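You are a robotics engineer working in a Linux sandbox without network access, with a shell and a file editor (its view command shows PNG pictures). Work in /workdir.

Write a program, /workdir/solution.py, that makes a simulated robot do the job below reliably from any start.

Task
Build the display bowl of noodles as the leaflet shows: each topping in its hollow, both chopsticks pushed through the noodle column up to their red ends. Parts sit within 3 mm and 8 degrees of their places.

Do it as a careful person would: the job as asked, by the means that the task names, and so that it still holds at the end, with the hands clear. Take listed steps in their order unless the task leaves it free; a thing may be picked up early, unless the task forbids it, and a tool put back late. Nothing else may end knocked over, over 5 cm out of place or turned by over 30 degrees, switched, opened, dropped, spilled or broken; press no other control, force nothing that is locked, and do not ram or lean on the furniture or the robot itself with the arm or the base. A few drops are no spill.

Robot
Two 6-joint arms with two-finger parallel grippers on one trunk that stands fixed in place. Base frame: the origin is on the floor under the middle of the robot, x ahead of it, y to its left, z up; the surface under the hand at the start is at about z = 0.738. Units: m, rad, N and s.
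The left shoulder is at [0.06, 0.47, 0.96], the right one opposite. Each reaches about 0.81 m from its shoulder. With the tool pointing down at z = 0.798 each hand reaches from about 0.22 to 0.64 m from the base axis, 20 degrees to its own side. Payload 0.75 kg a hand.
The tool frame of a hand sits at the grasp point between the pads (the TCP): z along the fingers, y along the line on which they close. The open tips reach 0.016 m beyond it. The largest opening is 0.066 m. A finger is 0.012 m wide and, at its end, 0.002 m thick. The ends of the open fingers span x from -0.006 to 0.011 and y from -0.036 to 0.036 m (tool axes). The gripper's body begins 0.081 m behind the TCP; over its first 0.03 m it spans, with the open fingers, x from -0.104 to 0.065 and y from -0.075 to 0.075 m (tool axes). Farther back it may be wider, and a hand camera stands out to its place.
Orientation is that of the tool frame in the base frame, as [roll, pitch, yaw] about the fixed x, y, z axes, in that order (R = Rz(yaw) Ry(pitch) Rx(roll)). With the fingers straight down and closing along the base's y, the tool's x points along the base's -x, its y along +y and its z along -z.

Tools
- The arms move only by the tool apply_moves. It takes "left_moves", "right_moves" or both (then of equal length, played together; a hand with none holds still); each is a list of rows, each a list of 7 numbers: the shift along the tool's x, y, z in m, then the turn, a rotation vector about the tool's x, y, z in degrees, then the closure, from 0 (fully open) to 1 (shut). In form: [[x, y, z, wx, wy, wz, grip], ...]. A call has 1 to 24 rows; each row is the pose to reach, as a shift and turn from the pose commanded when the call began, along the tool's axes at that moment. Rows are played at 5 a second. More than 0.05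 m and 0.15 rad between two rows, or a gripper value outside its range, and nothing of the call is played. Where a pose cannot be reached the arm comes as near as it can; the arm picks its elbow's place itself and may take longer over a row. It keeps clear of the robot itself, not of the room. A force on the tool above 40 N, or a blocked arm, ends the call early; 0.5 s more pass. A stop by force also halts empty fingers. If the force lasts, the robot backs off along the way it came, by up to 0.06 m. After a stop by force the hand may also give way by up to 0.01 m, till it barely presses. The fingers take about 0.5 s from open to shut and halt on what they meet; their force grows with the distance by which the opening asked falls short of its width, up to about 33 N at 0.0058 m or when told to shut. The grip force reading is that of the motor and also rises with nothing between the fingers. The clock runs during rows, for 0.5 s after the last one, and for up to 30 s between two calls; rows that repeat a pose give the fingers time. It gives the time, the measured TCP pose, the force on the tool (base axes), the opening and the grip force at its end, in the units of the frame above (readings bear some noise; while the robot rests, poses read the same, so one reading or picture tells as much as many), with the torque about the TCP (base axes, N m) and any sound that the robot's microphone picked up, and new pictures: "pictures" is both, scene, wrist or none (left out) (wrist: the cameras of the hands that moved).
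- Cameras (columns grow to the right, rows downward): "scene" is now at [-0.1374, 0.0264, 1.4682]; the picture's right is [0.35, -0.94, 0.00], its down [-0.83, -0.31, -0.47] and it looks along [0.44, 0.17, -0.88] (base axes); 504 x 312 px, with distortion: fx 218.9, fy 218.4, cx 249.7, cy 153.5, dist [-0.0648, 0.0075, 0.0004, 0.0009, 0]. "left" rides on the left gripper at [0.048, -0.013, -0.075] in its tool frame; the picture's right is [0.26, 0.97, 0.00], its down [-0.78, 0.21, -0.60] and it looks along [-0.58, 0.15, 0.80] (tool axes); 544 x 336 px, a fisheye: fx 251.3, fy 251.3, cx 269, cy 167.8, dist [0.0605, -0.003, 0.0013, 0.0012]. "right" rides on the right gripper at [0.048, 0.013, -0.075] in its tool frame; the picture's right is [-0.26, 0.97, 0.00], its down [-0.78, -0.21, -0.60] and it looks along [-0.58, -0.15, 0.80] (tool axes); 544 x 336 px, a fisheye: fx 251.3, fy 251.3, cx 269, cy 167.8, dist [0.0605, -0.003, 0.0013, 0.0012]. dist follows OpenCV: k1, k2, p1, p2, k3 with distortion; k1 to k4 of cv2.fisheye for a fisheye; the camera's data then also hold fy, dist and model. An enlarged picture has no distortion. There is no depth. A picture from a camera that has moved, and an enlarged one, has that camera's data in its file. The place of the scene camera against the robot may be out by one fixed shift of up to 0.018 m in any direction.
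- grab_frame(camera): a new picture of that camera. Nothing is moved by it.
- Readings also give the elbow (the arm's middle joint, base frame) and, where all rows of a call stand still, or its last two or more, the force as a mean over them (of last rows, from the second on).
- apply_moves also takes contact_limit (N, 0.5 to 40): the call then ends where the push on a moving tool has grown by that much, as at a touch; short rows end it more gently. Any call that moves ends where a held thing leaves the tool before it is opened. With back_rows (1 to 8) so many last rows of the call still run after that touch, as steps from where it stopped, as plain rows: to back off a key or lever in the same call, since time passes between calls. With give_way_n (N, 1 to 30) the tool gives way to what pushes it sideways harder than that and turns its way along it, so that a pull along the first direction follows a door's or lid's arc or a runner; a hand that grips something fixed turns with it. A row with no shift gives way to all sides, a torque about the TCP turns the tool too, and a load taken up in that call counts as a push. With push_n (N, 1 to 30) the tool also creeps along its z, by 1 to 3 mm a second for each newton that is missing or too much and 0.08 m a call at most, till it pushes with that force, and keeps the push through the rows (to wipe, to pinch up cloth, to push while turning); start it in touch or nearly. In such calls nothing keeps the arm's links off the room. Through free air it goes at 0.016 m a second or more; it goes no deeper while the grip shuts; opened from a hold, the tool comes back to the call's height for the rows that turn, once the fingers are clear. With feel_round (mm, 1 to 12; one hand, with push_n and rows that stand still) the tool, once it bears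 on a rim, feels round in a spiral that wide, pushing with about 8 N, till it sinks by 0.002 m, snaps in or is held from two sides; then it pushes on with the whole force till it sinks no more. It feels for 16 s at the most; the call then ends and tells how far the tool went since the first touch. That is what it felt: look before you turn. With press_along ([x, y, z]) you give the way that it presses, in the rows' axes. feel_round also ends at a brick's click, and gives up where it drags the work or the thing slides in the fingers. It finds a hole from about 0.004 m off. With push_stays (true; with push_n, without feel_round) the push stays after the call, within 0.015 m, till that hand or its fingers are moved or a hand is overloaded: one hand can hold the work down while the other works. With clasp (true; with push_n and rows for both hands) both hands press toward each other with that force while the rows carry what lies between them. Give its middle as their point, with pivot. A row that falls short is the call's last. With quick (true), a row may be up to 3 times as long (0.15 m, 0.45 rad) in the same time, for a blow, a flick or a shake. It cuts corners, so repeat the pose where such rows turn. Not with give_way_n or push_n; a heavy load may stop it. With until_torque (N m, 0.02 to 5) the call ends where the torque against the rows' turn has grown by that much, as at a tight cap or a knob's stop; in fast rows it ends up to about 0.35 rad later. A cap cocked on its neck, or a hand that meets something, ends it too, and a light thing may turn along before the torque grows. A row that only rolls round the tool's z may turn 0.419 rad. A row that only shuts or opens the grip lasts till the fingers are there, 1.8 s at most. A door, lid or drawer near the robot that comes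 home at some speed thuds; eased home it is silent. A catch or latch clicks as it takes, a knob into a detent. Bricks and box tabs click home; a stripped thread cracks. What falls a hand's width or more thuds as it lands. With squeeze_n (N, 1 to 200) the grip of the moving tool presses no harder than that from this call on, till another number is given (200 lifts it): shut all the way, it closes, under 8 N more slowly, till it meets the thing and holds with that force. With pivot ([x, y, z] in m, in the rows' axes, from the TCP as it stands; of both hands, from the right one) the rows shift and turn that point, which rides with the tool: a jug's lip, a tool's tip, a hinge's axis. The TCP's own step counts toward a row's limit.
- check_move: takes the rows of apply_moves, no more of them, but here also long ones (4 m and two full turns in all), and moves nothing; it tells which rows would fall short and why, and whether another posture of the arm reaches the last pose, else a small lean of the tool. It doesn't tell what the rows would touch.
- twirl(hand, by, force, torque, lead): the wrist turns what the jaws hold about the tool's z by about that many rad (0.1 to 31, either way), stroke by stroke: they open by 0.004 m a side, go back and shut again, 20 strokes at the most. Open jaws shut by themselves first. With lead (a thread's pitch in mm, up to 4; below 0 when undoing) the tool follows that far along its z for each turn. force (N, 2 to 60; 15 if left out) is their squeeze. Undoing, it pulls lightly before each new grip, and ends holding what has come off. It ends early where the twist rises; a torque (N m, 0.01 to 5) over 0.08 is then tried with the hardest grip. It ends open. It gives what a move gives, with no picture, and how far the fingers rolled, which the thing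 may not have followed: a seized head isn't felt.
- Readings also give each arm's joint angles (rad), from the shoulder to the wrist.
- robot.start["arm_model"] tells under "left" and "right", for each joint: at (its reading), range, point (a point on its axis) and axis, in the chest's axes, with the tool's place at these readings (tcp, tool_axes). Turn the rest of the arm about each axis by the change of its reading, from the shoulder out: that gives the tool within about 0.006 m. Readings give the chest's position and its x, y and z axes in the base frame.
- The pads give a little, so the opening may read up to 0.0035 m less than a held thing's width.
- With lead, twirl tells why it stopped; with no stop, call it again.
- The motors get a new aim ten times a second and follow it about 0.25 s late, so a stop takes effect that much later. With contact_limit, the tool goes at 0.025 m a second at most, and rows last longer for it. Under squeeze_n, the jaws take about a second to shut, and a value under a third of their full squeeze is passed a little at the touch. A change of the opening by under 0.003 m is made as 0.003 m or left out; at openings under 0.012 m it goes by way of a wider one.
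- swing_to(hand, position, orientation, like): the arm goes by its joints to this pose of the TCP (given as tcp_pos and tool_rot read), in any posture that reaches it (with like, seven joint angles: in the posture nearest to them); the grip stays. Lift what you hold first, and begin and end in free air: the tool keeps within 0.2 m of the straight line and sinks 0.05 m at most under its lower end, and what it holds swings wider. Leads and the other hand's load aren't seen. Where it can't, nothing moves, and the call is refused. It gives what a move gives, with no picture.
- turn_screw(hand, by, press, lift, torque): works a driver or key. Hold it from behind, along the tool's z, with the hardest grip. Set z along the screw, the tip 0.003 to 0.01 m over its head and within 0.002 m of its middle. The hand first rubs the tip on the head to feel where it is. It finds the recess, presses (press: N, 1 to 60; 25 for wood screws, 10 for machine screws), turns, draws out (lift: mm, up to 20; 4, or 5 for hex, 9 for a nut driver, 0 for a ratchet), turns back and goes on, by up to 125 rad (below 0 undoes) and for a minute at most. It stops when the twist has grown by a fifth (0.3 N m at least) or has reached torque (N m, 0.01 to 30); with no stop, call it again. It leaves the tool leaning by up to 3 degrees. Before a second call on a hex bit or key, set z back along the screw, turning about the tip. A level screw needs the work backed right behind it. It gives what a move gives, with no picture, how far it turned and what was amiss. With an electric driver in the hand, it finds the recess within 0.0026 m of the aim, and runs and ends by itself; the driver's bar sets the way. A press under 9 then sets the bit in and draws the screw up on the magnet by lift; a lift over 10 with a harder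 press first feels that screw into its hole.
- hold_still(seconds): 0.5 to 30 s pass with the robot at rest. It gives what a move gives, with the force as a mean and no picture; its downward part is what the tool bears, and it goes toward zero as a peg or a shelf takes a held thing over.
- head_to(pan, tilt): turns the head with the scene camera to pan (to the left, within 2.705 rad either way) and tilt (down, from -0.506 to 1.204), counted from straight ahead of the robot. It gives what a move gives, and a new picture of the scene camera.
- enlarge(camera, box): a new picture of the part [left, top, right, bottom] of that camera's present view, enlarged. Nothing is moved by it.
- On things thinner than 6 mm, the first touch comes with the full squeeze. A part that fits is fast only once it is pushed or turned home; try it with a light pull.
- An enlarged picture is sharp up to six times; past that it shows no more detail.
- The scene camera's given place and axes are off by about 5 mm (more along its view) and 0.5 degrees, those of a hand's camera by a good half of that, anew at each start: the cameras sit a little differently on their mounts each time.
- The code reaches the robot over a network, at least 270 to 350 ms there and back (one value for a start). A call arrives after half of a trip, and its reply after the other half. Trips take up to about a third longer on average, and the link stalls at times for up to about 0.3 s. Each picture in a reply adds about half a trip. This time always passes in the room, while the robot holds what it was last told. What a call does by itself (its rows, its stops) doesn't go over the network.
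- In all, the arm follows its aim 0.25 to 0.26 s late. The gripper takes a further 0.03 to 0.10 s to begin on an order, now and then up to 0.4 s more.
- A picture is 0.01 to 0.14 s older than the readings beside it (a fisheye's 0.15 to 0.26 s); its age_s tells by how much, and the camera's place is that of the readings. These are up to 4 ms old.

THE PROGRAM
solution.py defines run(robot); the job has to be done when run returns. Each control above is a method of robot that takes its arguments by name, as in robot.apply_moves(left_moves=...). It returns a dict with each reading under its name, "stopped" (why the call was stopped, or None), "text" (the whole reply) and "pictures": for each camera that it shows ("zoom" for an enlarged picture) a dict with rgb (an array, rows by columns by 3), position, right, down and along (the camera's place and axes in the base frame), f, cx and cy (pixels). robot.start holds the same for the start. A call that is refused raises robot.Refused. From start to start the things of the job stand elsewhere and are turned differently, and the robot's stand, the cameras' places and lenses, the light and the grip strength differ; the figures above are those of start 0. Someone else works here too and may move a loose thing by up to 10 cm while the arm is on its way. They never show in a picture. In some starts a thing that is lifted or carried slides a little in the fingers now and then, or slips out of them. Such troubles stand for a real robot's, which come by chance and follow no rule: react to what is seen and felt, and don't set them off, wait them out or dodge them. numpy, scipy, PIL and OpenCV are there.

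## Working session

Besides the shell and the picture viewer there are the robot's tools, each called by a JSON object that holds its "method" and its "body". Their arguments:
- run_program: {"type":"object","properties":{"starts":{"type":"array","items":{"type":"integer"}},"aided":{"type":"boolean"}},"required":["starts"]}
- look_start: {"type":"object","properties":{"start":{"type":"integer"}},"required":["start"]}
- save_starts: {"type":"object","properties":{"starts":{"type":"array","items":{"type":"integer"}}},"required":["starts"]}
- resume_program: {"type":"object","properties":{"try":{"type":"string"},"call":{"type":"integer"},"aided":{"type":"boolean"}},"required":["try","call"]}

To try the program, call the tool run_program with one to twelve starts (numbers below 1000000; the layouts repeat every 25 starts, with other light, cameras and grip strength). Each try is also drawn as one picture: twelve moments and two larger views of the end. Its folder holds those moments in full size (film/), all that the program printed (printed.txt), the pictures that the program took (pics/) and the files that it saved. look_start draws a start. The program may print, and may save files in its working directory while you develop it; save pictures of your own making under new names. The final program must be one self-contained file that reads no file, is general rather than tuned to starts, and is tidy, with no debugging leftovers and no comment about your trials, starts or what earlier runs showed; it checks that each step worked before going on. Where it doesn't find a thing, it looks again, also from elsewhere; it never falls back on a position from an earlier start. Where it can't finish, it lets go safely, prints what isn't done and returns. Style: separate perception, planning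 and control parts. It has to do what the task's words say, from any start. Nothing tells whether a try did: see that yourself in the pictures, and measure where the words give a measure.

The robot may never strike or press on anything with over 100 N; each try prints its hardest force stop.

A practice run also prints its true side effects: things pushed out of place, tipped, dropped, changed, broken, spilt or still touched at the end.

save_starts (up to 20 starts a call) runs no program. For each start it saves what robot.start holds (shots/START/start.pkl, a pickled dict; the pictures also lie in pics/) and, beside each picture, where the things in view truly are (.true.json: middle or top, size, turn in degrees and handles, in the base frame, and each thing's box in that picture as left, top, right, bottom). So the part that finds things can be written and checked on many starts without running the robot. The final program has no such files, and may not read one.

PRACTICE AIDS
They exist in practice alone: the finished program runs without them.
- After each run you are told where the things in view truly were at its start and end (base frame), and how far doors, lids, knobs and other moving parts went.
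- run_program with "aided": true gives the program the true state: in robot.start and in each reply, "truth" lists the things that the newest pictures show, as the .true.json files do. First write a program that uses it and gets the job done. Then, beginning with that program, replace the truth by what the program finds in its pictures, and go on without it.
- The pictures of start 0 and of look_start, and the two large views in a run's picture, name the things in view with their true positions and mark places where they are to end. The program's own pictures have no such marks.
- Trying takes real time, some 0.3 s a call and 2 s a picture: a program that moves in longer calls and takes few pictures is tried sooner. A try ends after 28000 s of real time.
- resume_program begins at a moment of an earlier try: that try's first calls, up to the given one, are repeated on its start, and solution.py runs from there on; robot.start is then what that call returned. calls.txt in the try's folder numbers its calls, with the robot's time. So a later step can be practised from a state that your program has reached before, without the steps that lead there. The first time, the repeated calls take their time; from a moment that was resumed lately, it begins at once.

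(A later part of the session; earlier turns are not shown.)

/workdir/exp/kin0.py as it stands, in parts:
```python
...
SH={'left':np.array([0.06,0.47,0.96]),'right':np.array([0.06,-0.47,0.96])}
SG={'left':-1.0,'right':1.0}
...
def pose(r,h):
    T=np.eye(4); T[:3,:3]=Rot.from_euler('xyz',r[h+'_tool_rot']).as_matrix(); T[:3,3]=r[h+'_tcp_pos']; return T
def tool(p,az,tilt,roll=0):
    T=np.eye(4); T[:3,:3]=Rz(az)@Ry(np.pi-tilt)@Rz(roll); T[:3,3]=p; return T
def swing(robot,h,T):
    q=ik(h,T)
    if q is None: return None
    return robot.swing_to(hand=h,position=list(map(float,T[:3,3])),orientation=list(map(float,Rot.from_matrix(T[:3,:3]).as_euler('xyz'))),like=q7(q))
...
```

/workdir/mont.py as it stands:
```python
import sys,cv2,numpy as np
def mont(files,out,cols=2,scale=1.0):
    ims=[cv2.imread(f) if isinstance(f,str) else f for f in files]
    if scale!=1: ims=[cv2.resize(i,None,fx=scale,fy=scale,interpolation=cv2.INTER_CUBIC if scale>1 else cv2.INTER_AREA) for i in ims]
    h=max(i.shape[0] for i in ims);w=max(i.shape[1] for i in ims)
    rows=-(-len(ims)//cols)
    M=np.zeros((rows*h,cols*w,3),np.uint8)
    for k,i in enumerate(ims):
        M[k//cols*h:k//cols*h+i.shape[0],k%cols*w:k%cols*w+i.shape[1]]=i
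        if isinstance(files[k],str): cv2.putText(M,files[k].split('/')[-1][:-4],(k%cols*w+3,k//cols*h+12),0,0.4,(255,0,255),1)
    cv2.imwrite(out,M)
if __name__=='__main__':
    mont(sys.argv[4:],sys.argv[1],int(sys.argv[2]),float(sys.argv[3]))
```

```bash
cd /workdir; cat > exp/rec.py <<'E'
class Rec:
    def __init__(s,robot):
        s.r=robot; s.start=robot.start; s.Refused=robot.Refused; s.log=[('start',{},robot.start)]; s.tag=None
    def __getattr__(s,n):
        def f(**k):
            r=getattr(s.r,n)(**k); r['tag']=s.tag; s.log.append((n,k,r)); return r
        return f
    def save(s): pickle.dump(s.log,open('log.pkl','wb'))
def projp(p,P):
    d=np.array(P)-p['position']
    x,y,zz=d@p['right'],d@p['down'],d@p['along']
    if p.get('model')=='fisheye':
        rr=np.hypot(x,y); th=np.arctan2(rr,zz); k=p['dist']; td=th*(1+k[0]*th**2+k[1]*th**4)
        return p['cx']+p['f']*td*x/rr,p['cy']+p['f']*td*y/rr
    return p['cx']+p['f']*x/zz, p['cy']+p['f']*y/zz
def zoom(robot,cam,p,P,w,h):
    u,v=projp(p,P); H,W=p['rgb'].shape[:2]
    u=np.clip(u,w,W-w); v=np.clip(v,h,H-h)
    return robot.enlarge(camera=cam,box=[int(u-w),int(v-h),int(u+w),int(v+h)])
def run(robot):
    r=Rec(robot)
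    try: go(r)
    finally: r.save()
E
cat > exp/e1.py <<'E'
def go(robot):
    tr=robot.start['truth']; B=np.array(tr[0]['centre']); zt=tr[0]['foot_top_z'][0]
    swing(robot,'left',tool([0.25,0.55,1.05],0,0)); swing(robot,'right',tool([0.25,-0.55,1.05],0,0))
    p=robot.head_to(pan=0,tilt=0.9)['pictures']['scene']
    robot.tag='scene'
    for dx in (-0.06,0.06):
        for dy in (-0.06,0.06): zoom(robot,'scene',p,B+[dx,dy,0.03],40,25)
    for x in (0.3,0.47,0.68):
        for y in (-0.4,-0.15,0.25,0.45): zoom(robot,'scene',p,[x,y,zt],50,31)
    rng=np.random.default_rng(0)
    for h in ('left','right'):
        n=0; robot.tag='bowl'
        while n<14:
            d=B-SH[h]; az=np.arctan2(d[1],d[0])
            T=tool(np.r_[B[:2]+rng.uniform(-0.08,0.08,2),zt+rng.uniform(0.17,0.25)],az+rng.uniform(-0.6,0.6),rng.uniform(0,0.6),rng.uniform(-1.5,1.5))
            try:
                if swing(robot,h,T) is None: continue
            except robot.Refused as e: print(e); continue
            n+=1
            robot.hold_still(seconds=0.5)
            q=robot.grab_frame(camera=h)
            if n<4:
                robot.enlarge(camera=h,box=[170,0,370,124])
        robot.tag='small'
        T=tool([0.36,0.15*-SG[h],zt+0.2],0.8*SG[h],0.1); swing(robot,h,T)
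        r0=robot.hold_still(seconds=1); P0=pose(r0,h); print('off',np.round((P0[:3,3]-T[:3,3])*1000,1))
        for ax in range(3):
            tot=0
            for st in [1,1,1,1,1,1,-1,-1,-1,-1,-1,-1,-1,-1,-1,-1,-1,-1,1,1,1,1,1,1]:
                row=[0.0]*7; row[ax]=st*0.001; tot+=st
                r=robot.apply_moves(**{h+'_moves':[row]},pictures='none'); D=np.linalg.inv(P0)@pose(r,h)
                print(h,ax,tot,np.round(D[:3,3]*1000,1),np.round(np.degrees(Rot.from_matrix(D[:3,:3]).as_rotvec()),2),r[h+'_force'])
        swing(robot,h,tool([0.25,-0.55*SG[h],1.05],0,0))
E
cat exp/kin0.py exp/rec.py exp/e1.py > solution.py
```

```text
(no output)
```

{"method": "run_program", "body": {"starts": [7], "aided": true}}

```text
start 7: the program ran to its end; ended at 281 s after 259 calls; force stops 0; side effects: none; picture: runs/005_start7/film.png
truly, at the start (base frame, m): red display bowl middle [0.395, 0.059, 0.78], turned 90.0 degrees; plastic pork slice middle [0.287, 0.254, 0.746], turned -43.0 degrees; plastic pork slice middle [0.59, 0.414, 0.746], turned -152.0 degrees; plastic pork slice middle [0.282, 0.416, 0.746], turned -69.0 degrees; plastic egg half middle [0.69, 0.262, 0.747], turned 67.0 degrees; plastic egg half middle [0.372, 0.48, 0.747], turned 49.0 degrees; plastic fish cake middle [0.239, 0.332, 0.746], turned 5.0 degrees; plastic fish cake middle [0.422, 0.249, 0.746], turned 141.0 degrees; plastic mushroom middle [0.575, 0.29, 0.748], turned 6.0 degrees; plastic sweetcorn heap middle [0.651, -0.321, 0.745], turned -126.0 degrees; plastic butter cube middle [0.33, -0.237, 0.745], turned 171.0 degrees; plastic spring onion heap middle [0.248, -0.24, 0.745], turned 32.0 degrees; plastic bamboo shoot middle [0.584, -0.03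, 0.746], turned 73.0 degrees; plastic bamboo shoot middle [0.371, -0.39, 0.746], turned 26.0 degrees; plastic seaweed sheet middle [0.485, 0.296, 0.775], turned -87.0 degrees; plastic seaweed sheet middle [0.481, 0.376, 0.775], turned -87.0 degrees
truly, at the end (base frame, m): red display bowl middle [0.395, 0.059, 0.78], turned 90.0 degrees; plastic pork slice middle [0.287, 0.254, 0.746], turned -43.0 degrees; plastic pork slice middle [0.59, 0.414, 0.746], turned -152.0 degrees; plastic pork slice middle [0.282, 0.416, 0.746], turned -69.0 degrees; plastic egg half middle [0.69, 0.262, 0.747], turned 67.0 degrees; plastic egg half middle [0.372, 0.48, 0.747], turned 49.0 degrees; plastic fish cake middle [0.239, 0.332, 0.746], turned 5.0 degrees; plastic fish cake middle [0.422, 0.249, 0.746], turned 141.0 degrees; plastic mushroom middle [0.575, 0.29, 0.748], turned 6.0 degrees; plastic sweetcorn heap middle [0.651, -0.321, 0.745], turned -126.0 degrees; plastic butter cube middle [0.33, -0.237, 0.745], turned 171.0 degrees; plastic spring onion heap middle [0.248, -0.24, 0.745], turned 32.0 degrees; plastic bamboo shoot middle [0.584, -0.03, 0.746], turned 73.0 degrees; plastic bamboo shoot middle [0.371, -0.39, 0.746], turned 26.0 degrees; plastic seaweed sheet middle [0.485, 0.296, 0.775], turned -87.0 degrees; plastic seaweed sheet middle [0.481, 0.376, 0.775], turned -87.0 degrees
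 0.3  2.5 -2.6] [-0.11  0.11 -0.  ] [7.7, 7.7, 0.4]
right 1 1 [ 0.3  1.3 -2.2] [-0.    0.11 -0.  ] [6.7, 7.6, 2.1]
right 1 0 [ 0.3  1.3 -2.2] [-0.    0.11 -0.  ] [7.0, 8.8, 1.5]
right 1 -1 [ 0.9 -0.6 -1.8] [ 0.    0.23 -0.  ] [8.0, 9.0, 0.8]
right 1 -2 [ 0.9 -1.  -1.8] [-0.    0.23 -0.06] [5.6, 5.6, 0.1]
right 1 -3 [ 1.  -1.8 -1.5] [-0.    0.23 -0.06] [4.7, 5.0, -1.0]
right 1 -4 [ 0.8 -3.6 -1.8] [-0.    0.23 -0.06] [5.2, 6.0, -0.1]
right 1 -5 [ 0.9 -4.  -1.7] [-0.    0.23 -0.06] [4.4, 4.5, -0.2]
right 1 -6 [ 0.8 -6.2 -1.7] [-0.    0.23 -0.06] [4.9, 6.8, -1.1]
right 1 -5 [ 0.8 -6.2 -1.7] [-0.12  0.23 -0.06] [4.8, 4.9, -0.8]
right 1 -4 [ 0.8 -6.2 -1.7] [-0.12  0.23 -0.06] [4.5, 5.6, -0.8]
right 1 -3 [ 0.8 -6.2 -1.7] [-0.12  0.23 -0.06] [5.1, 4.1, -0.2]
right 1 -2 [ 0.9 -5.2 -1.7] [-0.11  0.23 -0.  ] [4.6, 4.4, -1.3]
right 1 -1 [ 0.9 -4.  -1.9] [-0.11  0.23 -0.  ] [5.1, 4.9, -0.7]
right 1 0 [ 1.  -2.6 -2. ] [-0.11  0.23  0.11] [5.6, 5.9, -0.4]
right 2 1 [ 0.8 -2.2 -2. ] [-0.11  0.11  0.11] [6.2, 6.0, 1.4]
right 2 2 [ 0.3 -2.  -1.7] [-0.11  0.    0.11] [5.5, 5.2, 0.8]
right 2 3 [ 0.1 -2.  -1.5] [-0.11 -0.17  0.11] [5.6, 7.3, 1.5]
right 2 4 [ 0.2 -2.  -0.6] [-0.11 -0.29  0.12] [6.6, 5.0, 2.9]
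right 2 5 [ 0.5 -2.  -0.1] [-0.11 -0.17  0.11] [6.3, 6.8, 1.7]
right 2 6 [-0.1 -1.4  0. ] [-0.11 -0.4   0.12] [5.7, 5.6, 3.0]
right 2 5 [-0.1 -1.4 -0.1] [-0.11 -0.4   0.12] [2.9, 2.9, 0.1]
right 2 4 [-0.1 -1.4  0. ] [-0.11 -0.4   0.12] [4.2, 4.2, 0.3]
right 2 3 [ 0.  -1.4  0. ] [-0.11 -0.29  0.12] [1.1, -0.8, -1.8]
right 2 2 [ 0.6 -1.4 -0. ] [-0.11 -0.17  0.11] [0.3, 0.7, -2.2]
right 2 1 [ 1.7 -1.6  0.1] [-0.11  0.11  0.11] [1.9, 2.0, -3.8]
right 2 0 [ 2.2 -1.6  0.2] [-0.11  0.23 -0.  ] [0.2, -1.4, -4.2]
right 2 -1 [ 2.3 -1.5 -0.5] [-0.11  0.29 -0.  ] [-2.3, -3.2, -5.5]
right 2 -2 [ 2.2 -1.6 -0.6] [-0.11  0.4  -0.  ] [-1.0, -0.4, -5.4]
right 2 -3 [ 2.5 -1.7 -0.7] [-0.11  0.52 -0.  ] [1.6, 2.2, -5.1]
right 2 -4 [ 3.  -1.1 -0.6] [-0.11  0.63  0.11] [1.4, 2.5, -6.5]
right 2 -5 [ 3.6 -1.2 -0.6] [-0.11  0.8   0.11] [1.7, 0.7, -7.1]
right 2 -6 [ 4.1 -0.7 -1.8] [-0.11  0.92  0.11] [-0.1, 0.1, -7.5]
right 2 -5 [ 3.8 -0.5 -2.5] [-0.11  0.8   0.11] [5.5, 5.3, -3.8]
right 2 -4 [ 3.8 -0.5 -2.5] [-0.11  0.8   0.11] [3.9, 3.3, -2.3]
right 2 -3 [ 3.2 -0.5 -2.5] [-0.11  0.63  0.11] [4.2, 5.5, -1.7]
right 2 -2 [ 2.8 -0.7 -2.5] [-0.11  0.4   0.11] [3.6, 4.9, -1.1]
right 2 -1 [ 2.4 -0.7 -2.6] [-0.11  0.34  0.11] [3.7, 3.9, 0.3]
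right 2 0 [ 1.9 -0.5 -2.6] [-0.11  0.23  0.11] [3.0, 2.6, -0.1]
```

```bash
cd /workdir; ls runs/005_start7; cat > exp/show.py <<'E'
import pickle,sys
sys.path.insert(0,'/workdir'); 
from mont import mont
log=pickle.load(open(sys.argv[1],'rb'))
ims=[p['rgb'][:,:,::-1] for n,k,r in log if r.get('tag')==sys.argv[2] for p in r.get('pictures',{}).values()]
a,b=int(sys.argv[3]),int(sys.argv[4])
mont(ims[a:b],'/workdir/pics/a.png',int(sys.argv[5]),float(sys.argv[6]))
print(len(ims),[i.shape for i in ims[a:b]][:3])
E
python3 exp/show.py runs/005_start7/log.pkl bowl 0 12 3 1
```

```text
calls.txt
film
film.png
log.pkl
pics
printed.txt
solution.py
34 [(336, 544, 3), (544, 544, 3), (336, 544, 3)]
```

View /workdir/pics/a.png

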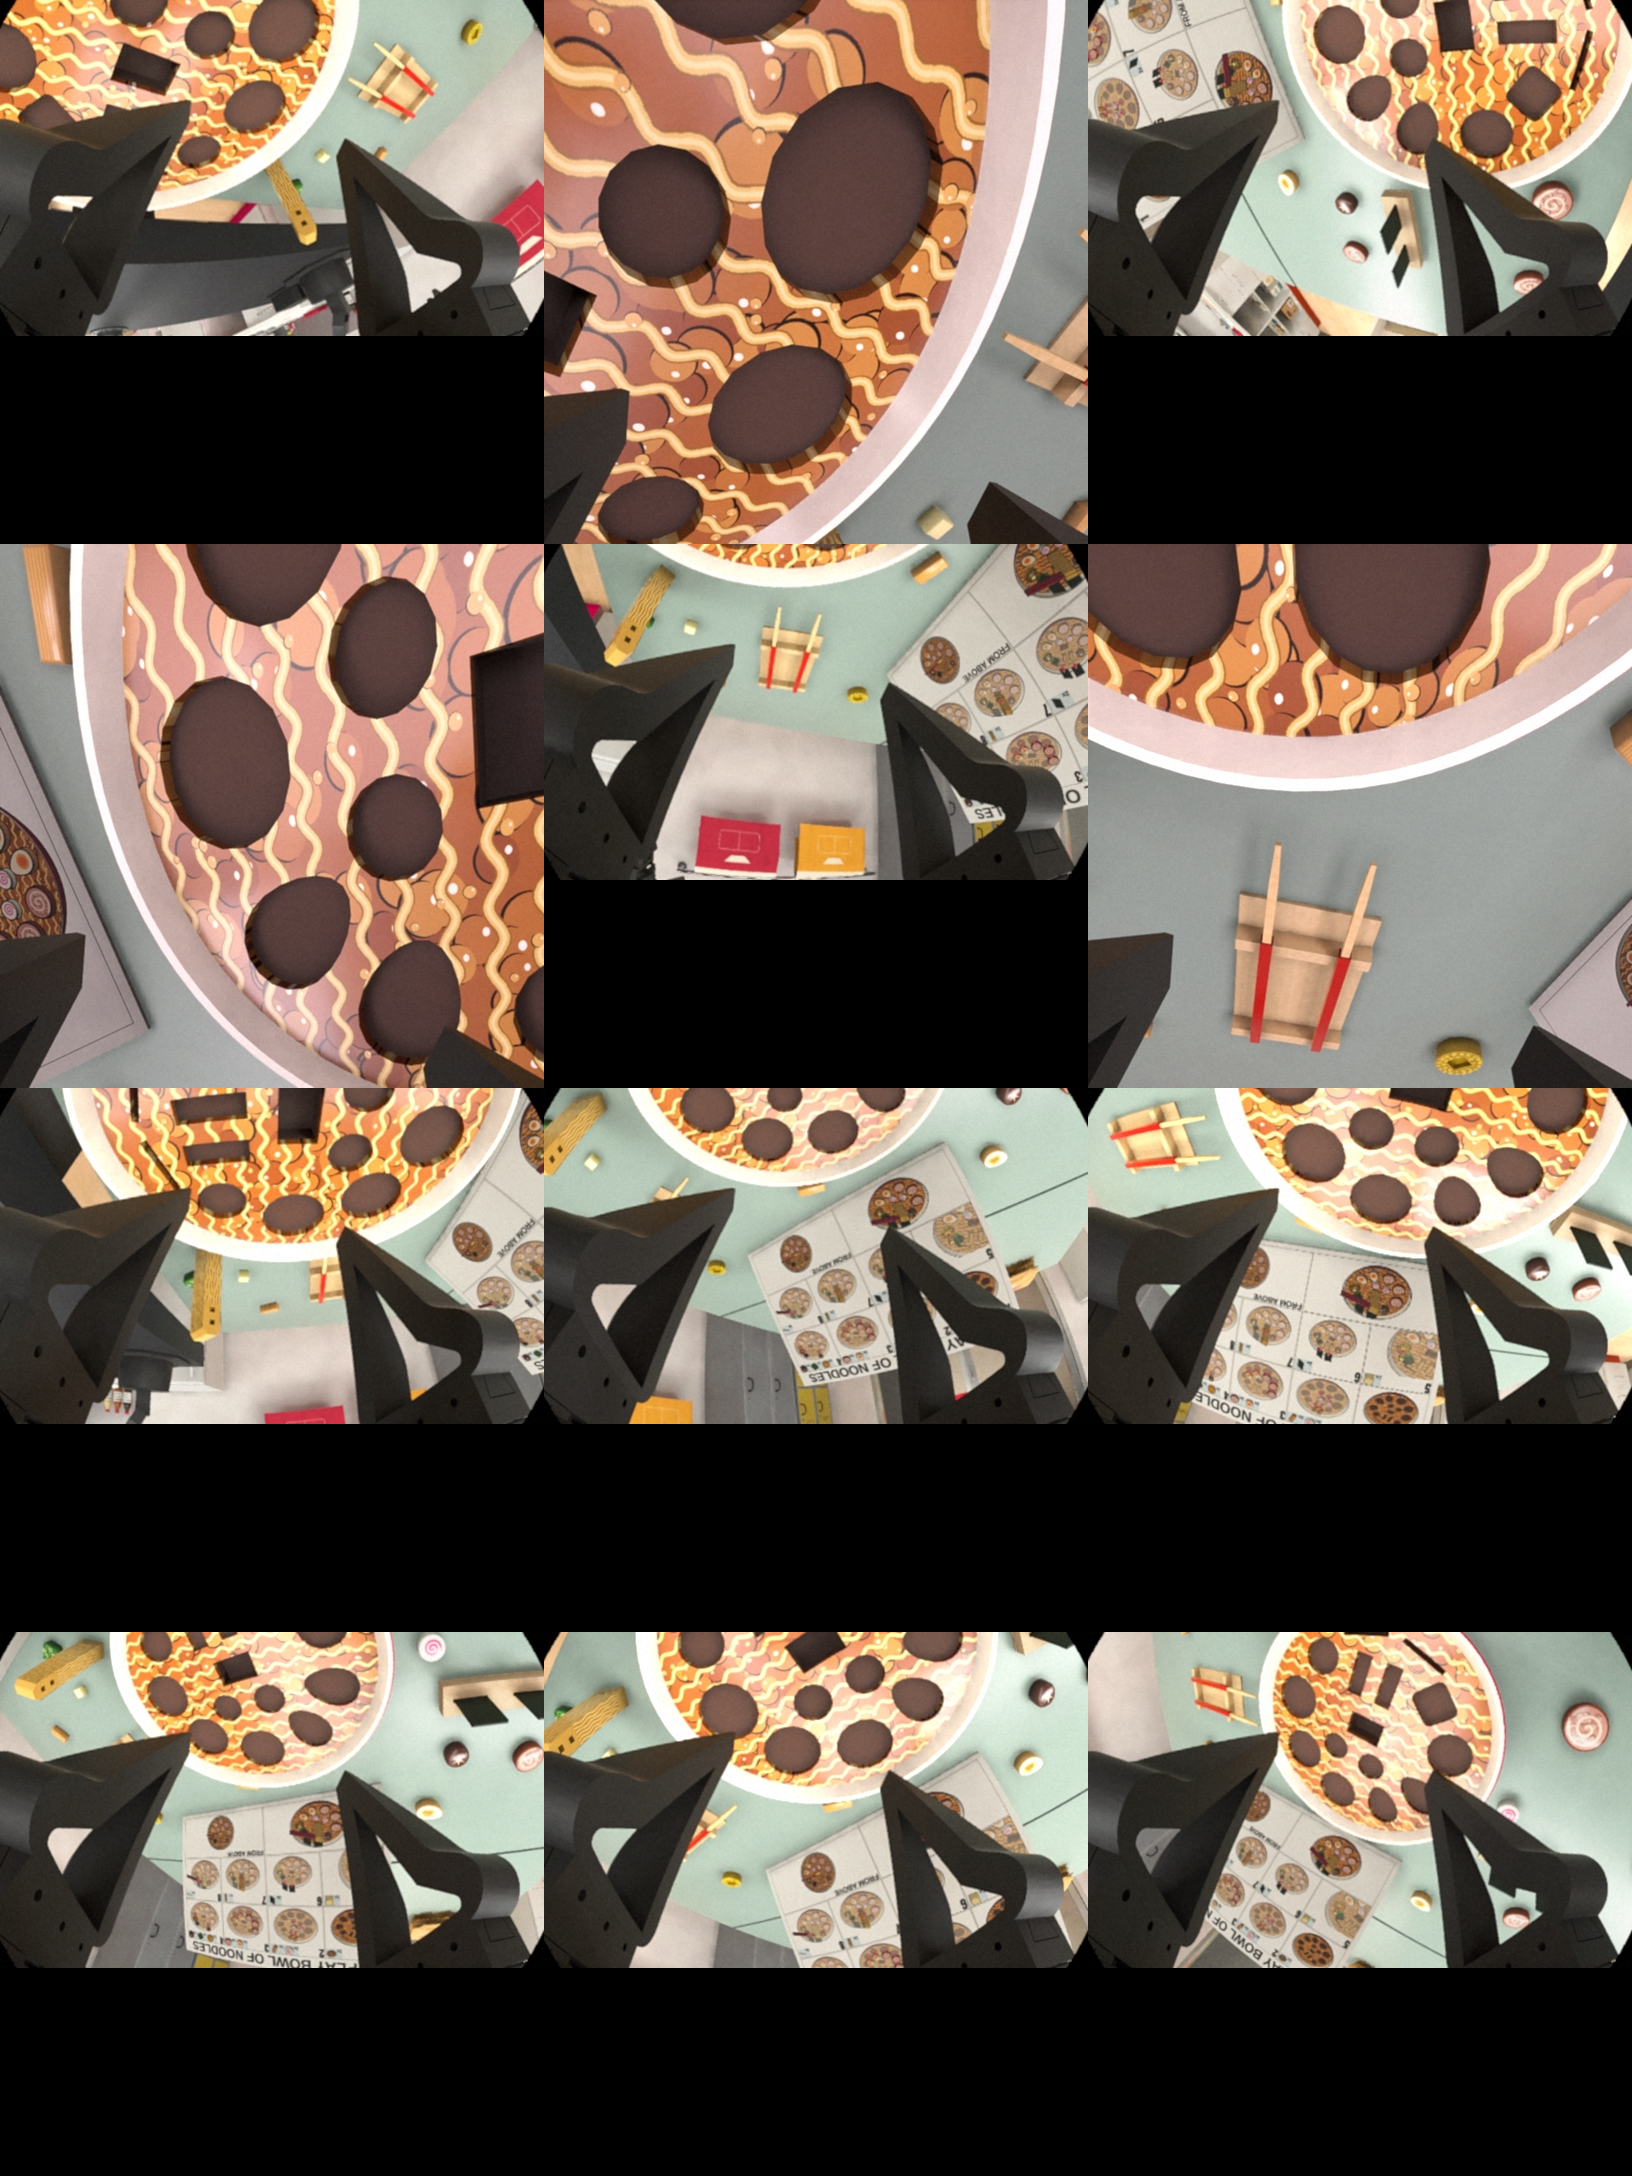

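```bash
cd /workdir; cat > exp/vis0.py <<'E'
import numpy as np, cv2, pickle
from scipy.spatial.transform import Rotation as Rot
from scipy.optimize import least_squares
def T_of(v):
    T=np.eye(4); T[:3,:3]=cv2.Rodrigues(np.asarray(v[3:6],float))[0]; T[:3,3]=v[:3]; return T
def v_of(T): return np.r_[T[:3,3],cv2.Rodrigues(T[:3,:3])[0].ravel()]
inv=np.linalg.inv
def ap(T,P): return np.asarray(P)@T[:3,:3].T+T[:3,3]
class Cam:
    def __init__(s,p):
        s.rgb=p['rgb']; s.f=np.array([p['f'],p.get('fy',p['f'])]); s.c=np.array([p['cx'],p['cy']]); s.model=p.get('model'); s.k=p.get('dist')
        R=np.c_[p['right'],p['down'],p['along']]; u,_,vt=np.linalg.svd(R); s.T=np.eye(4); s.T[:3,:3]=u@vt; s.T[:3,3]=p['position']
    def pc(s,P):
        x,y,z=P[...,0],P[...,1],P[...,2]
        if s.model=='fisheye':
            r=np.hypot(x,y)+1e-12; t=np.arctan2(r,z); t2=t*t; k=s.k; g=t*(1+t2*(k[0]+t2*(k[1]+t2*(k[2]+t2*k[3]))))/r; a,b=x*g,y*g
        else:
            z=np.maximum(z,1e-4); a,b=x/z,y/z
            if s.model=='radial':
                k=s.k; r2=a*a+b*b; g=1+r2*(k[0]+r2*(k[1]+r2*k[4])); a,b=a*g+2*k[2]*a*b+k[3]*(r2+2*a*a),b*g+k[2]*(r2+2*b*b)+2*k[3]*a*b
        return np.stack([a,b],-1)*s.f+s.c
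    def proj(s,P,T=None): return s.pc(ap(inv(s.T if T is None else T),P))
    def ray(s,uv):
        uv=np.asarray(uv,float); m=(uv-s.c)/s.f
        if s.model=='fisheye':
            r=np.linalg.norm(m,axis=-1)+1e-12; t=r.copy(); k=s.k
            for _ in range(12): t2=t*t; t=r/(1+t2*(k[0]+t2*(k[1]+t2*(k[2]+t2*k[3]))))
            return np.concatenate([m*(np.sin(t)/r)[...,None],np.cos(t)[...,None]],-1)
        d=np.concatenate([m,np.ones(m.shape[:-1]+(1,))],-1)
        if s.model=='radial':
            for _ in range(12): d[...,:2]+=(uv-s.pc(d))/s.f
        return d/np.linalg.norm(d,axis=-1,keepdims=True)
    def hit(s,uv,z,T=None):
        T=s.T if T is None else T; d=s.ray(uv)@T[:3,:3].T
        return T[:3,3]+d*((z-T[2,3])/d[...,2])[...,None]
    def ortho(s,T,half,res,z=0,c=(0,0),interp=cv2.INTER_CUBIC):
        n=int(round(half/res)); g=np.arange(-n,n+1)*res; X,Y=np.meshgrid(g+c[0],-g+c[1]); P=ap(inv(T),np.stack([X,Y,np.full_like(X,z)],-1)); uv=s.pc(P).astype(np.float32)
        H,W=s.rgb.shape[:2]; ok=(P[...,2]>0.01)&(uv[...,0]>1)&(uv[...,1]>1)&(uv[...,0]<W-2)&(uv[...,1]<H-2)
        return cv2.remap(s.rgb,uv[...,0],uv[...,1],interp),ok
E
cat > exp/ba.py <<'E'
import sys; sys.path.insert(0,'/workdir/exp'); sys.path.insert(0,'/workdir')
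from vis0 import *; from mont import mont
log=pickle.load(open('runs/005_start7/log.pkl','rb'))
tr=log[0][2]['truth'][0]; print(tr)
B=T_of([0.395,0.059,tr['foot_top_z'][0]+0.072,0,0,np.pi/2])
sc=[Cam(r['pictures']['zoom']) for n,k,r in log if r.get('tag')=='scene']
res=0.0004; half=0.14
acc=0;w=0
for c in sc[:4]:
    im,ok=c.ortho(inv(B)@c.T,half,res); acc=acc+im*ok[...,None].astype(float); w=w+ok
ref=(acc/np.maximum(w,1)[...,None]).astype(np.uint8)
cv2.imwrite('pics/a.png',ref[:,:,::-1]); print([c.f for c in sc[:4]])
E
python3 exp/ba.py
```

```text
{'name': 'red display bowl', 'centre': [0.395, 0.059, 0.78], 'size': [0.27, 0.27, 0.085], 'yaw': 90.0, 'tilt': 0, 'foot_top_z': [0.737, 0.822]}
[array([1603.8, 1603.8]), array([1598.1, 1598.1]), array([1603.8, 1603.8]), array([1598.1, 1598.1])]
```

View /workdir/pics/a.png

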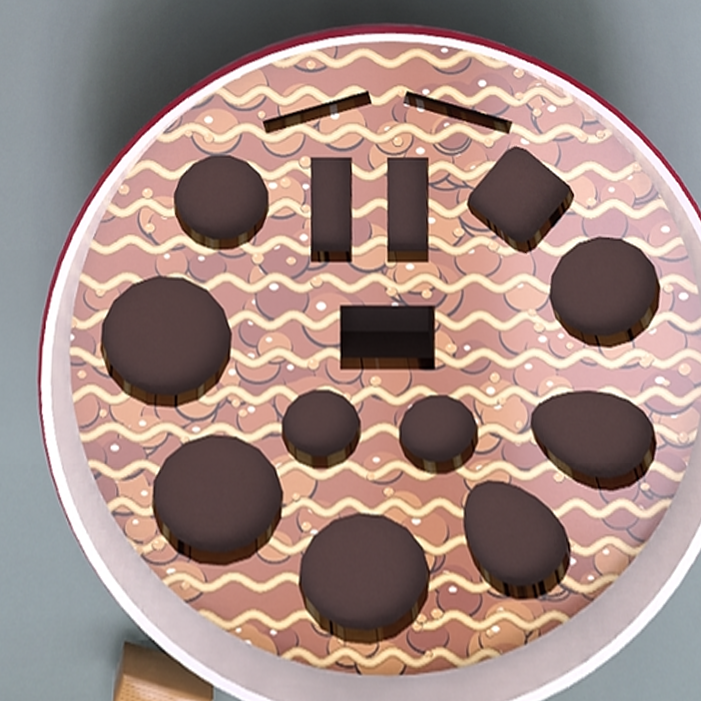

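```bash
cd /workdir; cat > exp/ba.py <<'E'
import sys; sys.path.insert(0,'/workdir/exp'); sys.path.insert(0,'/workdir')
from vis0 import *; from mont import mont
from kin0 import fk,q6,pose
from scipy.sparse import lil_matrix
log=pickle.load(open('runs/005_start7/log.pkl','rb'))
B=T_of([0.395,0.059-0.015,0.737+0.072,0,0,np.pi/2]); B[:3,3]=[0.395,0.074,0.809]
sc=[Cam(r['pictures']['zoom']) for n,k,r in log if r.get('tag')=='scene']
res=0.0004; half=0.14; N=350
B=T_of([0.395,0.059,0.809,0,0,np.pi/2])@T_of([0.015,0.005,0,0,0,0])
def mosaic(cams,Ts):
    acc=0;w=0
    for c,T in zip(cams,Ts):
        im,ok=c.ortho(T,half,res); acc=acc+im*ok[...,None].astype(float); w=w+ok
    return (acc/np.maximum(w,1)[...,None]).astype(np.uint8)
Ts0=inv(B)@sc[0].T
ref=mosaic(sc[:4],[Ts0]*4)
def band(im):
    g=im[...,1].astype(np.float32); return cv2.GaussianBlur(g,(0,0),1.2)-cv2.GaussianBlur(g,(0,0),6)
def xy(px): return np.c_[(px[:,0]-N)*res,-(px[:,1]-N)*res,np.zeros(len(px))]
sift=cv2.SIFT_create(contrastThreshold=0.02)
k0,d0=sift.detectAndCompute(ref[...,1],None)
views=[]
for n,k,r in log:
    if r.get('tag')!='bowl' or 'pictures' not in r: continue
    for nm,p in r['pictures'].items():
        c=Cam(p); T=inv(B)@c.T; h=k['camera']
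        im,ok=c.ortho(T,0.18,res); k1,d1=sift.detectAndCompute(im[...,1],ok.astype(np.uint8))
        if d1 is None: continue
        m=[a for a,b in cv2.BFMatcher().knnMatch(d1,d0,k=2) if a.distance<0.85*b.distance]
        if len(m)<8: continue
        p1=np.array([k1[a.queryIdx].pt for a in m])-100; p0=np.array([k0[a.trainIdx].pt for a in m])
        g=(np.linalg.norm(p1-p0,axis=1)<120)&(np.linalg.norm(p0-N,axis=1)<300); p1,p0=p1[g],p0[g]
        if len(p1)<8: continue
        Hm,mask=cv2.findHomography(p1,p0,cv2.RANSAC,3); mask=mask.ravel()>0
        if mask.sum()<12: print('few',mask.sum()); continue
        uv=c.proj(xy(p1[mask]),T); X=xy(p0[mask])
        s=least_squares(lambda v:(c.proj(X,T@T_of(v))-uv).ravel(),np.zeros(6),loss='soft_l1')
        views.append(dict(c=c,T=T@T_of(s.x),h=h,zoom=nm=='zoom',i=[id(x[2]) for x in log].index(id(r))))
dark=cv2.dilate((ref[...,0]<135).astype(np.uint8)&(cv2.blur(ref[...,0],(9,9))<130),np.ones((9,9)))
G=[(x,y) for x in range(30,680,18) for y in range(30,680,18) if np.hypot(x-N,y-N)<285 and dark[y-14:y+15,x-14:x+15].mean()<0.03]
G=np.array(G); X0=xy(G); print(len(G),len(views))
rb=band(ref)
for it in range(3):
    obs=[]
    for j,v in enumerate(views):
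        im,ok=v['c'].ortho(v['T'],half,res); b=band(im); ok&=cv2.erode(im[...,0],np.ones((5,5)))>60
        for i,(x,y) in enumerate(G):
            if not ok[y-21:y+22,x-21:x+22].all(): continue
            M=cv2.matchTemplate(b[y-21:y+22,x-21:x+22],rb[y-15:y+16,x-15:x+16],cv2.TM_CCOEFF_NORMED); _,mx,_,(a,c_)=cv2.minMaxLoc(M)
            if mx<0.8 or min(a,c_)==0 or max(a,c_)==12: continue
            gx=(M[c_,a+1]-M[c_,a-1])/2; gy=(M[c_+1,a]-M[c_-1,a])/2; Hs=np.array([[M[c_,a+1]+M[c_,a-1]-2*mx,(M[c_+1,a+1]+M[c_-1,a-1]-M[c_+1,a-1]-M[c_-1,a+1])/4],[0,M[c_+1,a]+M[c_-1,a]-2*mx]]); Hs[1,0]=Hs[0,1]
            d=-np.linalg.solve(Hs,[gx,gy])
            if abs(d).max()>1: continue
            obs.append((j,i,v['c'].proj(xy(np.array([[x+a-6+d[0],y+c_-6+d[1]]])),v['T'])[0]))
    J=np.array([o[0] for o in obs]); I=np.array([o[1] for o in obs]); U=np.array([o[2] for o in obs])
    def ptsof(a):
        P=X0.copy(); w=1+a[2]*X0[:,0]+a[3]*X0[:,1]; P[:,0]=(X0[:,0]*(1+a[0])+a[1]*X0[:,1])/w; P[:,1]=(X0[:,1]*(1-a[0])+a[1]*X0[:,0])/w; return P
    def f(z):
        P=ptsof(z[:4]); out=np.zeros((len(J),2))
        for j,v in enumerate(views):
            m=J==j; out[m]=(v['c'].proj(P[I[m]],v['T']@T_of(z[4+6*j:10+6*j]))-U[m])*(0.4 if v['zoom'] else 1)
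        return np.r_[out.ravel(),z[4:]*0.1]
    s=least_squares(f,np.zeros(4+6*len(views)),loss='soft_l1',f_scale=0.2,x_scale='jac',max_nfev=15)
    print(len(J),'rms',np.median(abs(s.fun)),s.x[:4])
    for j,v in enumerate(views): v['T']=v['T']@T_of(s.x[4+6*j:10+6*j]); v['n']=int((J==j).sum())
    P=ptsof(s.x[:4]); uv=sc[0].proj(X0,Ts0)
    s2=least_squares(lambda v:(sc[0].proj(P,Ts0@T_of(v))-uv).ravel(),np.zeros(6),x_scale='jac'); Ts0=Ts0@T_of(s2.x); print('scene',np.std(s2.fun),np.round(s2.x,4))
    ref=mosaic(sc[:4],[Ts0]*4); rb=band(ref)
print([v['n'] for v in views])
pickle.dump((views,Ts0,sc),open('exp/ba7.pkl','wb'))
E
time python3 exp/ba.py
```

```text
191 33
2445 rms 0.052934260796313026 [-0.00010095  0.00118844 -0.00353115 -0.00241573]
scene 0.04536879853469264 [-0.0027 -0.0003 -0.0005 -0.0002  0.0032 -0.0011]
2456 rms 0.05226669273278617 [-1.37000282e-05 -1.03999295e-05 -8.00017381e-03 -2.18306037e-03]
scene 0.04443481119553555 [-0.      0.     -0.0001  0.      0.     -0.0001]
2457 rms 0.05234017356173126 [-8.61677036e-07 -3.94996722e-05 -8.33077388e-03 -2.00976531e-03]
scene 0.04522928470984841 [ 0.     -0.     -0.0001 -0.     -0.0001 -0.0001]
[89, 20, 94, 24, 4, 85, 21, 53, 108, 74, 132, 119, 74, 139, 143, 70, 71, 38, 73, 8, 33, 7, 20, 57, 81, 118, 112, 96, 126, 57, 115, 110, 86]
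real	0m22.182s
user	0m28.733s
sys	0m0.913s
```

```bash
cd /workdir; cat > exp/geo.py <<'E'
import sys; sys.path.insert(0,'/workdir/exp'); sys.path.insert(0,'/workdir')
from vis0 import *; from mont import mont
from scipy.ndimage import map_coordinates
views,Ts0,sc=pickle.load(open('exp/ba7.pkl','rb'))
views=[v for v in views if v['n']>18]+[dict(c=c,T=Ts0,zoom=True) for c in sc[:4]]
def edges(c,T,P,Nn,w,sign,ch=1,n=41,minstep=25):
    t=np.linspace(-w,w,n); Q=P[:,None]+Nn[:,None]*t[None,:,None]; uv=c.proj(Q,T)
    H,W=c.rgb.shape[:2]; ok=((uv>2)&(uv<[W-3,H-3])).all((1,2))
    g=(c.rgb[...,ch]/255.)**1.0*255
    v=map_coordinates(g,[uv[...,1],uv[...,0]],order=3,mode='nearest'); d=np.gradient(v,axis=1)*sign
    k=np.clip(d.argmax(1),1,n-2); r=np.arange(len(P)); a,b,cc=d[r,k-1],d[r,k],d[r,k+1]; off=(a-cc)/(2*(a-2*b+cc)-1e-9)
    ok&=(k>2)&(k<n-3)&((v[:,-1]-v[:,0])*sign>minstep)
    tt=t[k]+np.clip(off,-1,1)*(t[1]-t[0]); return ok,c.proj(P+Nn*tt[:,None],T),v
# rim
a=np.linspace(0,2*np.pi,192,endpoint=False); E=np.c_[np.cos(a),np.sin(a),0*a]
x=np.array([0,0,0.135,0.013])
for w in (0.008,0.003,0.002):
    obs=[]
    for v in views:
        P=E*x[2]+[x[0],x[1],x[3]]; ok,uv,pr=edges(v['c'],v['T'],P,E,w,-1); ok&=pr.max(1)>200
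        ok&=((P-v['T'][:3,3])*E).sum(1)>0.0
        obs.append((v,uv[ok]))
    def f(x): return np.concatenate([np.linalg.norm(v['c'].hit(uv,x[3],v['T'])[:,:2]-x[:2],axis=1)-x[2] for v,uv in obs if len(uv)])*1000
    s=least_squares(f,x,loss='cauchy',f_scale=0.3,x_scale=0.001); x=s.x; print('rim',x*1000,np.median(abs(s.fun)),len(s.fun))
res=0.0002; st=[]
for v in views:
    im,ok=v['c'].ortho(v['T'],0.13,res,c=x[:2]); g=im.astype(np.float32); g[~ok]=np.nan; g[cv2.dilate((cv2.blur(im[...,0],(41,41))<62).astype(np.uint8),np.ones((41,41)))>0]=np.nan
    if v['zoom'] or v['n']>70: st.append(g[...,0].astype(np.float16))
M=np.nanmedian(np.array(st,np.float32),0); M=np.nan_to_num(M).astype(np.uint8); cv2.imwrite('pics/a.png',M); pickle.dump(x,open('exp/rim.pkl','wb'))
E
python3 exp/geo.py 2>&1 | grep -v Warn
```

```text
  M=np.nanmedian(np.array(st,np.float32),0); M=np.nan_to_num(M).astype(np.uint8); cv2.imwrite('pics/a.png',M); pickle.dump(x,open('exp/rim.pkl','wb'))
rim [-5.15170838e-02 -7.79320421e+00  1.37127440e+02  1.39868568e+01] 0.19061993477395567 1342
rim [-6.01456999e-02 -7.82293369e+00  1.37161896e+02  1.39537047e+01] 0.23815882719123438 2724
rim [-6.00601586e-02 -7.82202210e+00  1.37162017e+02  1.39516293e+01] 0.2362272806985255 2733
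```

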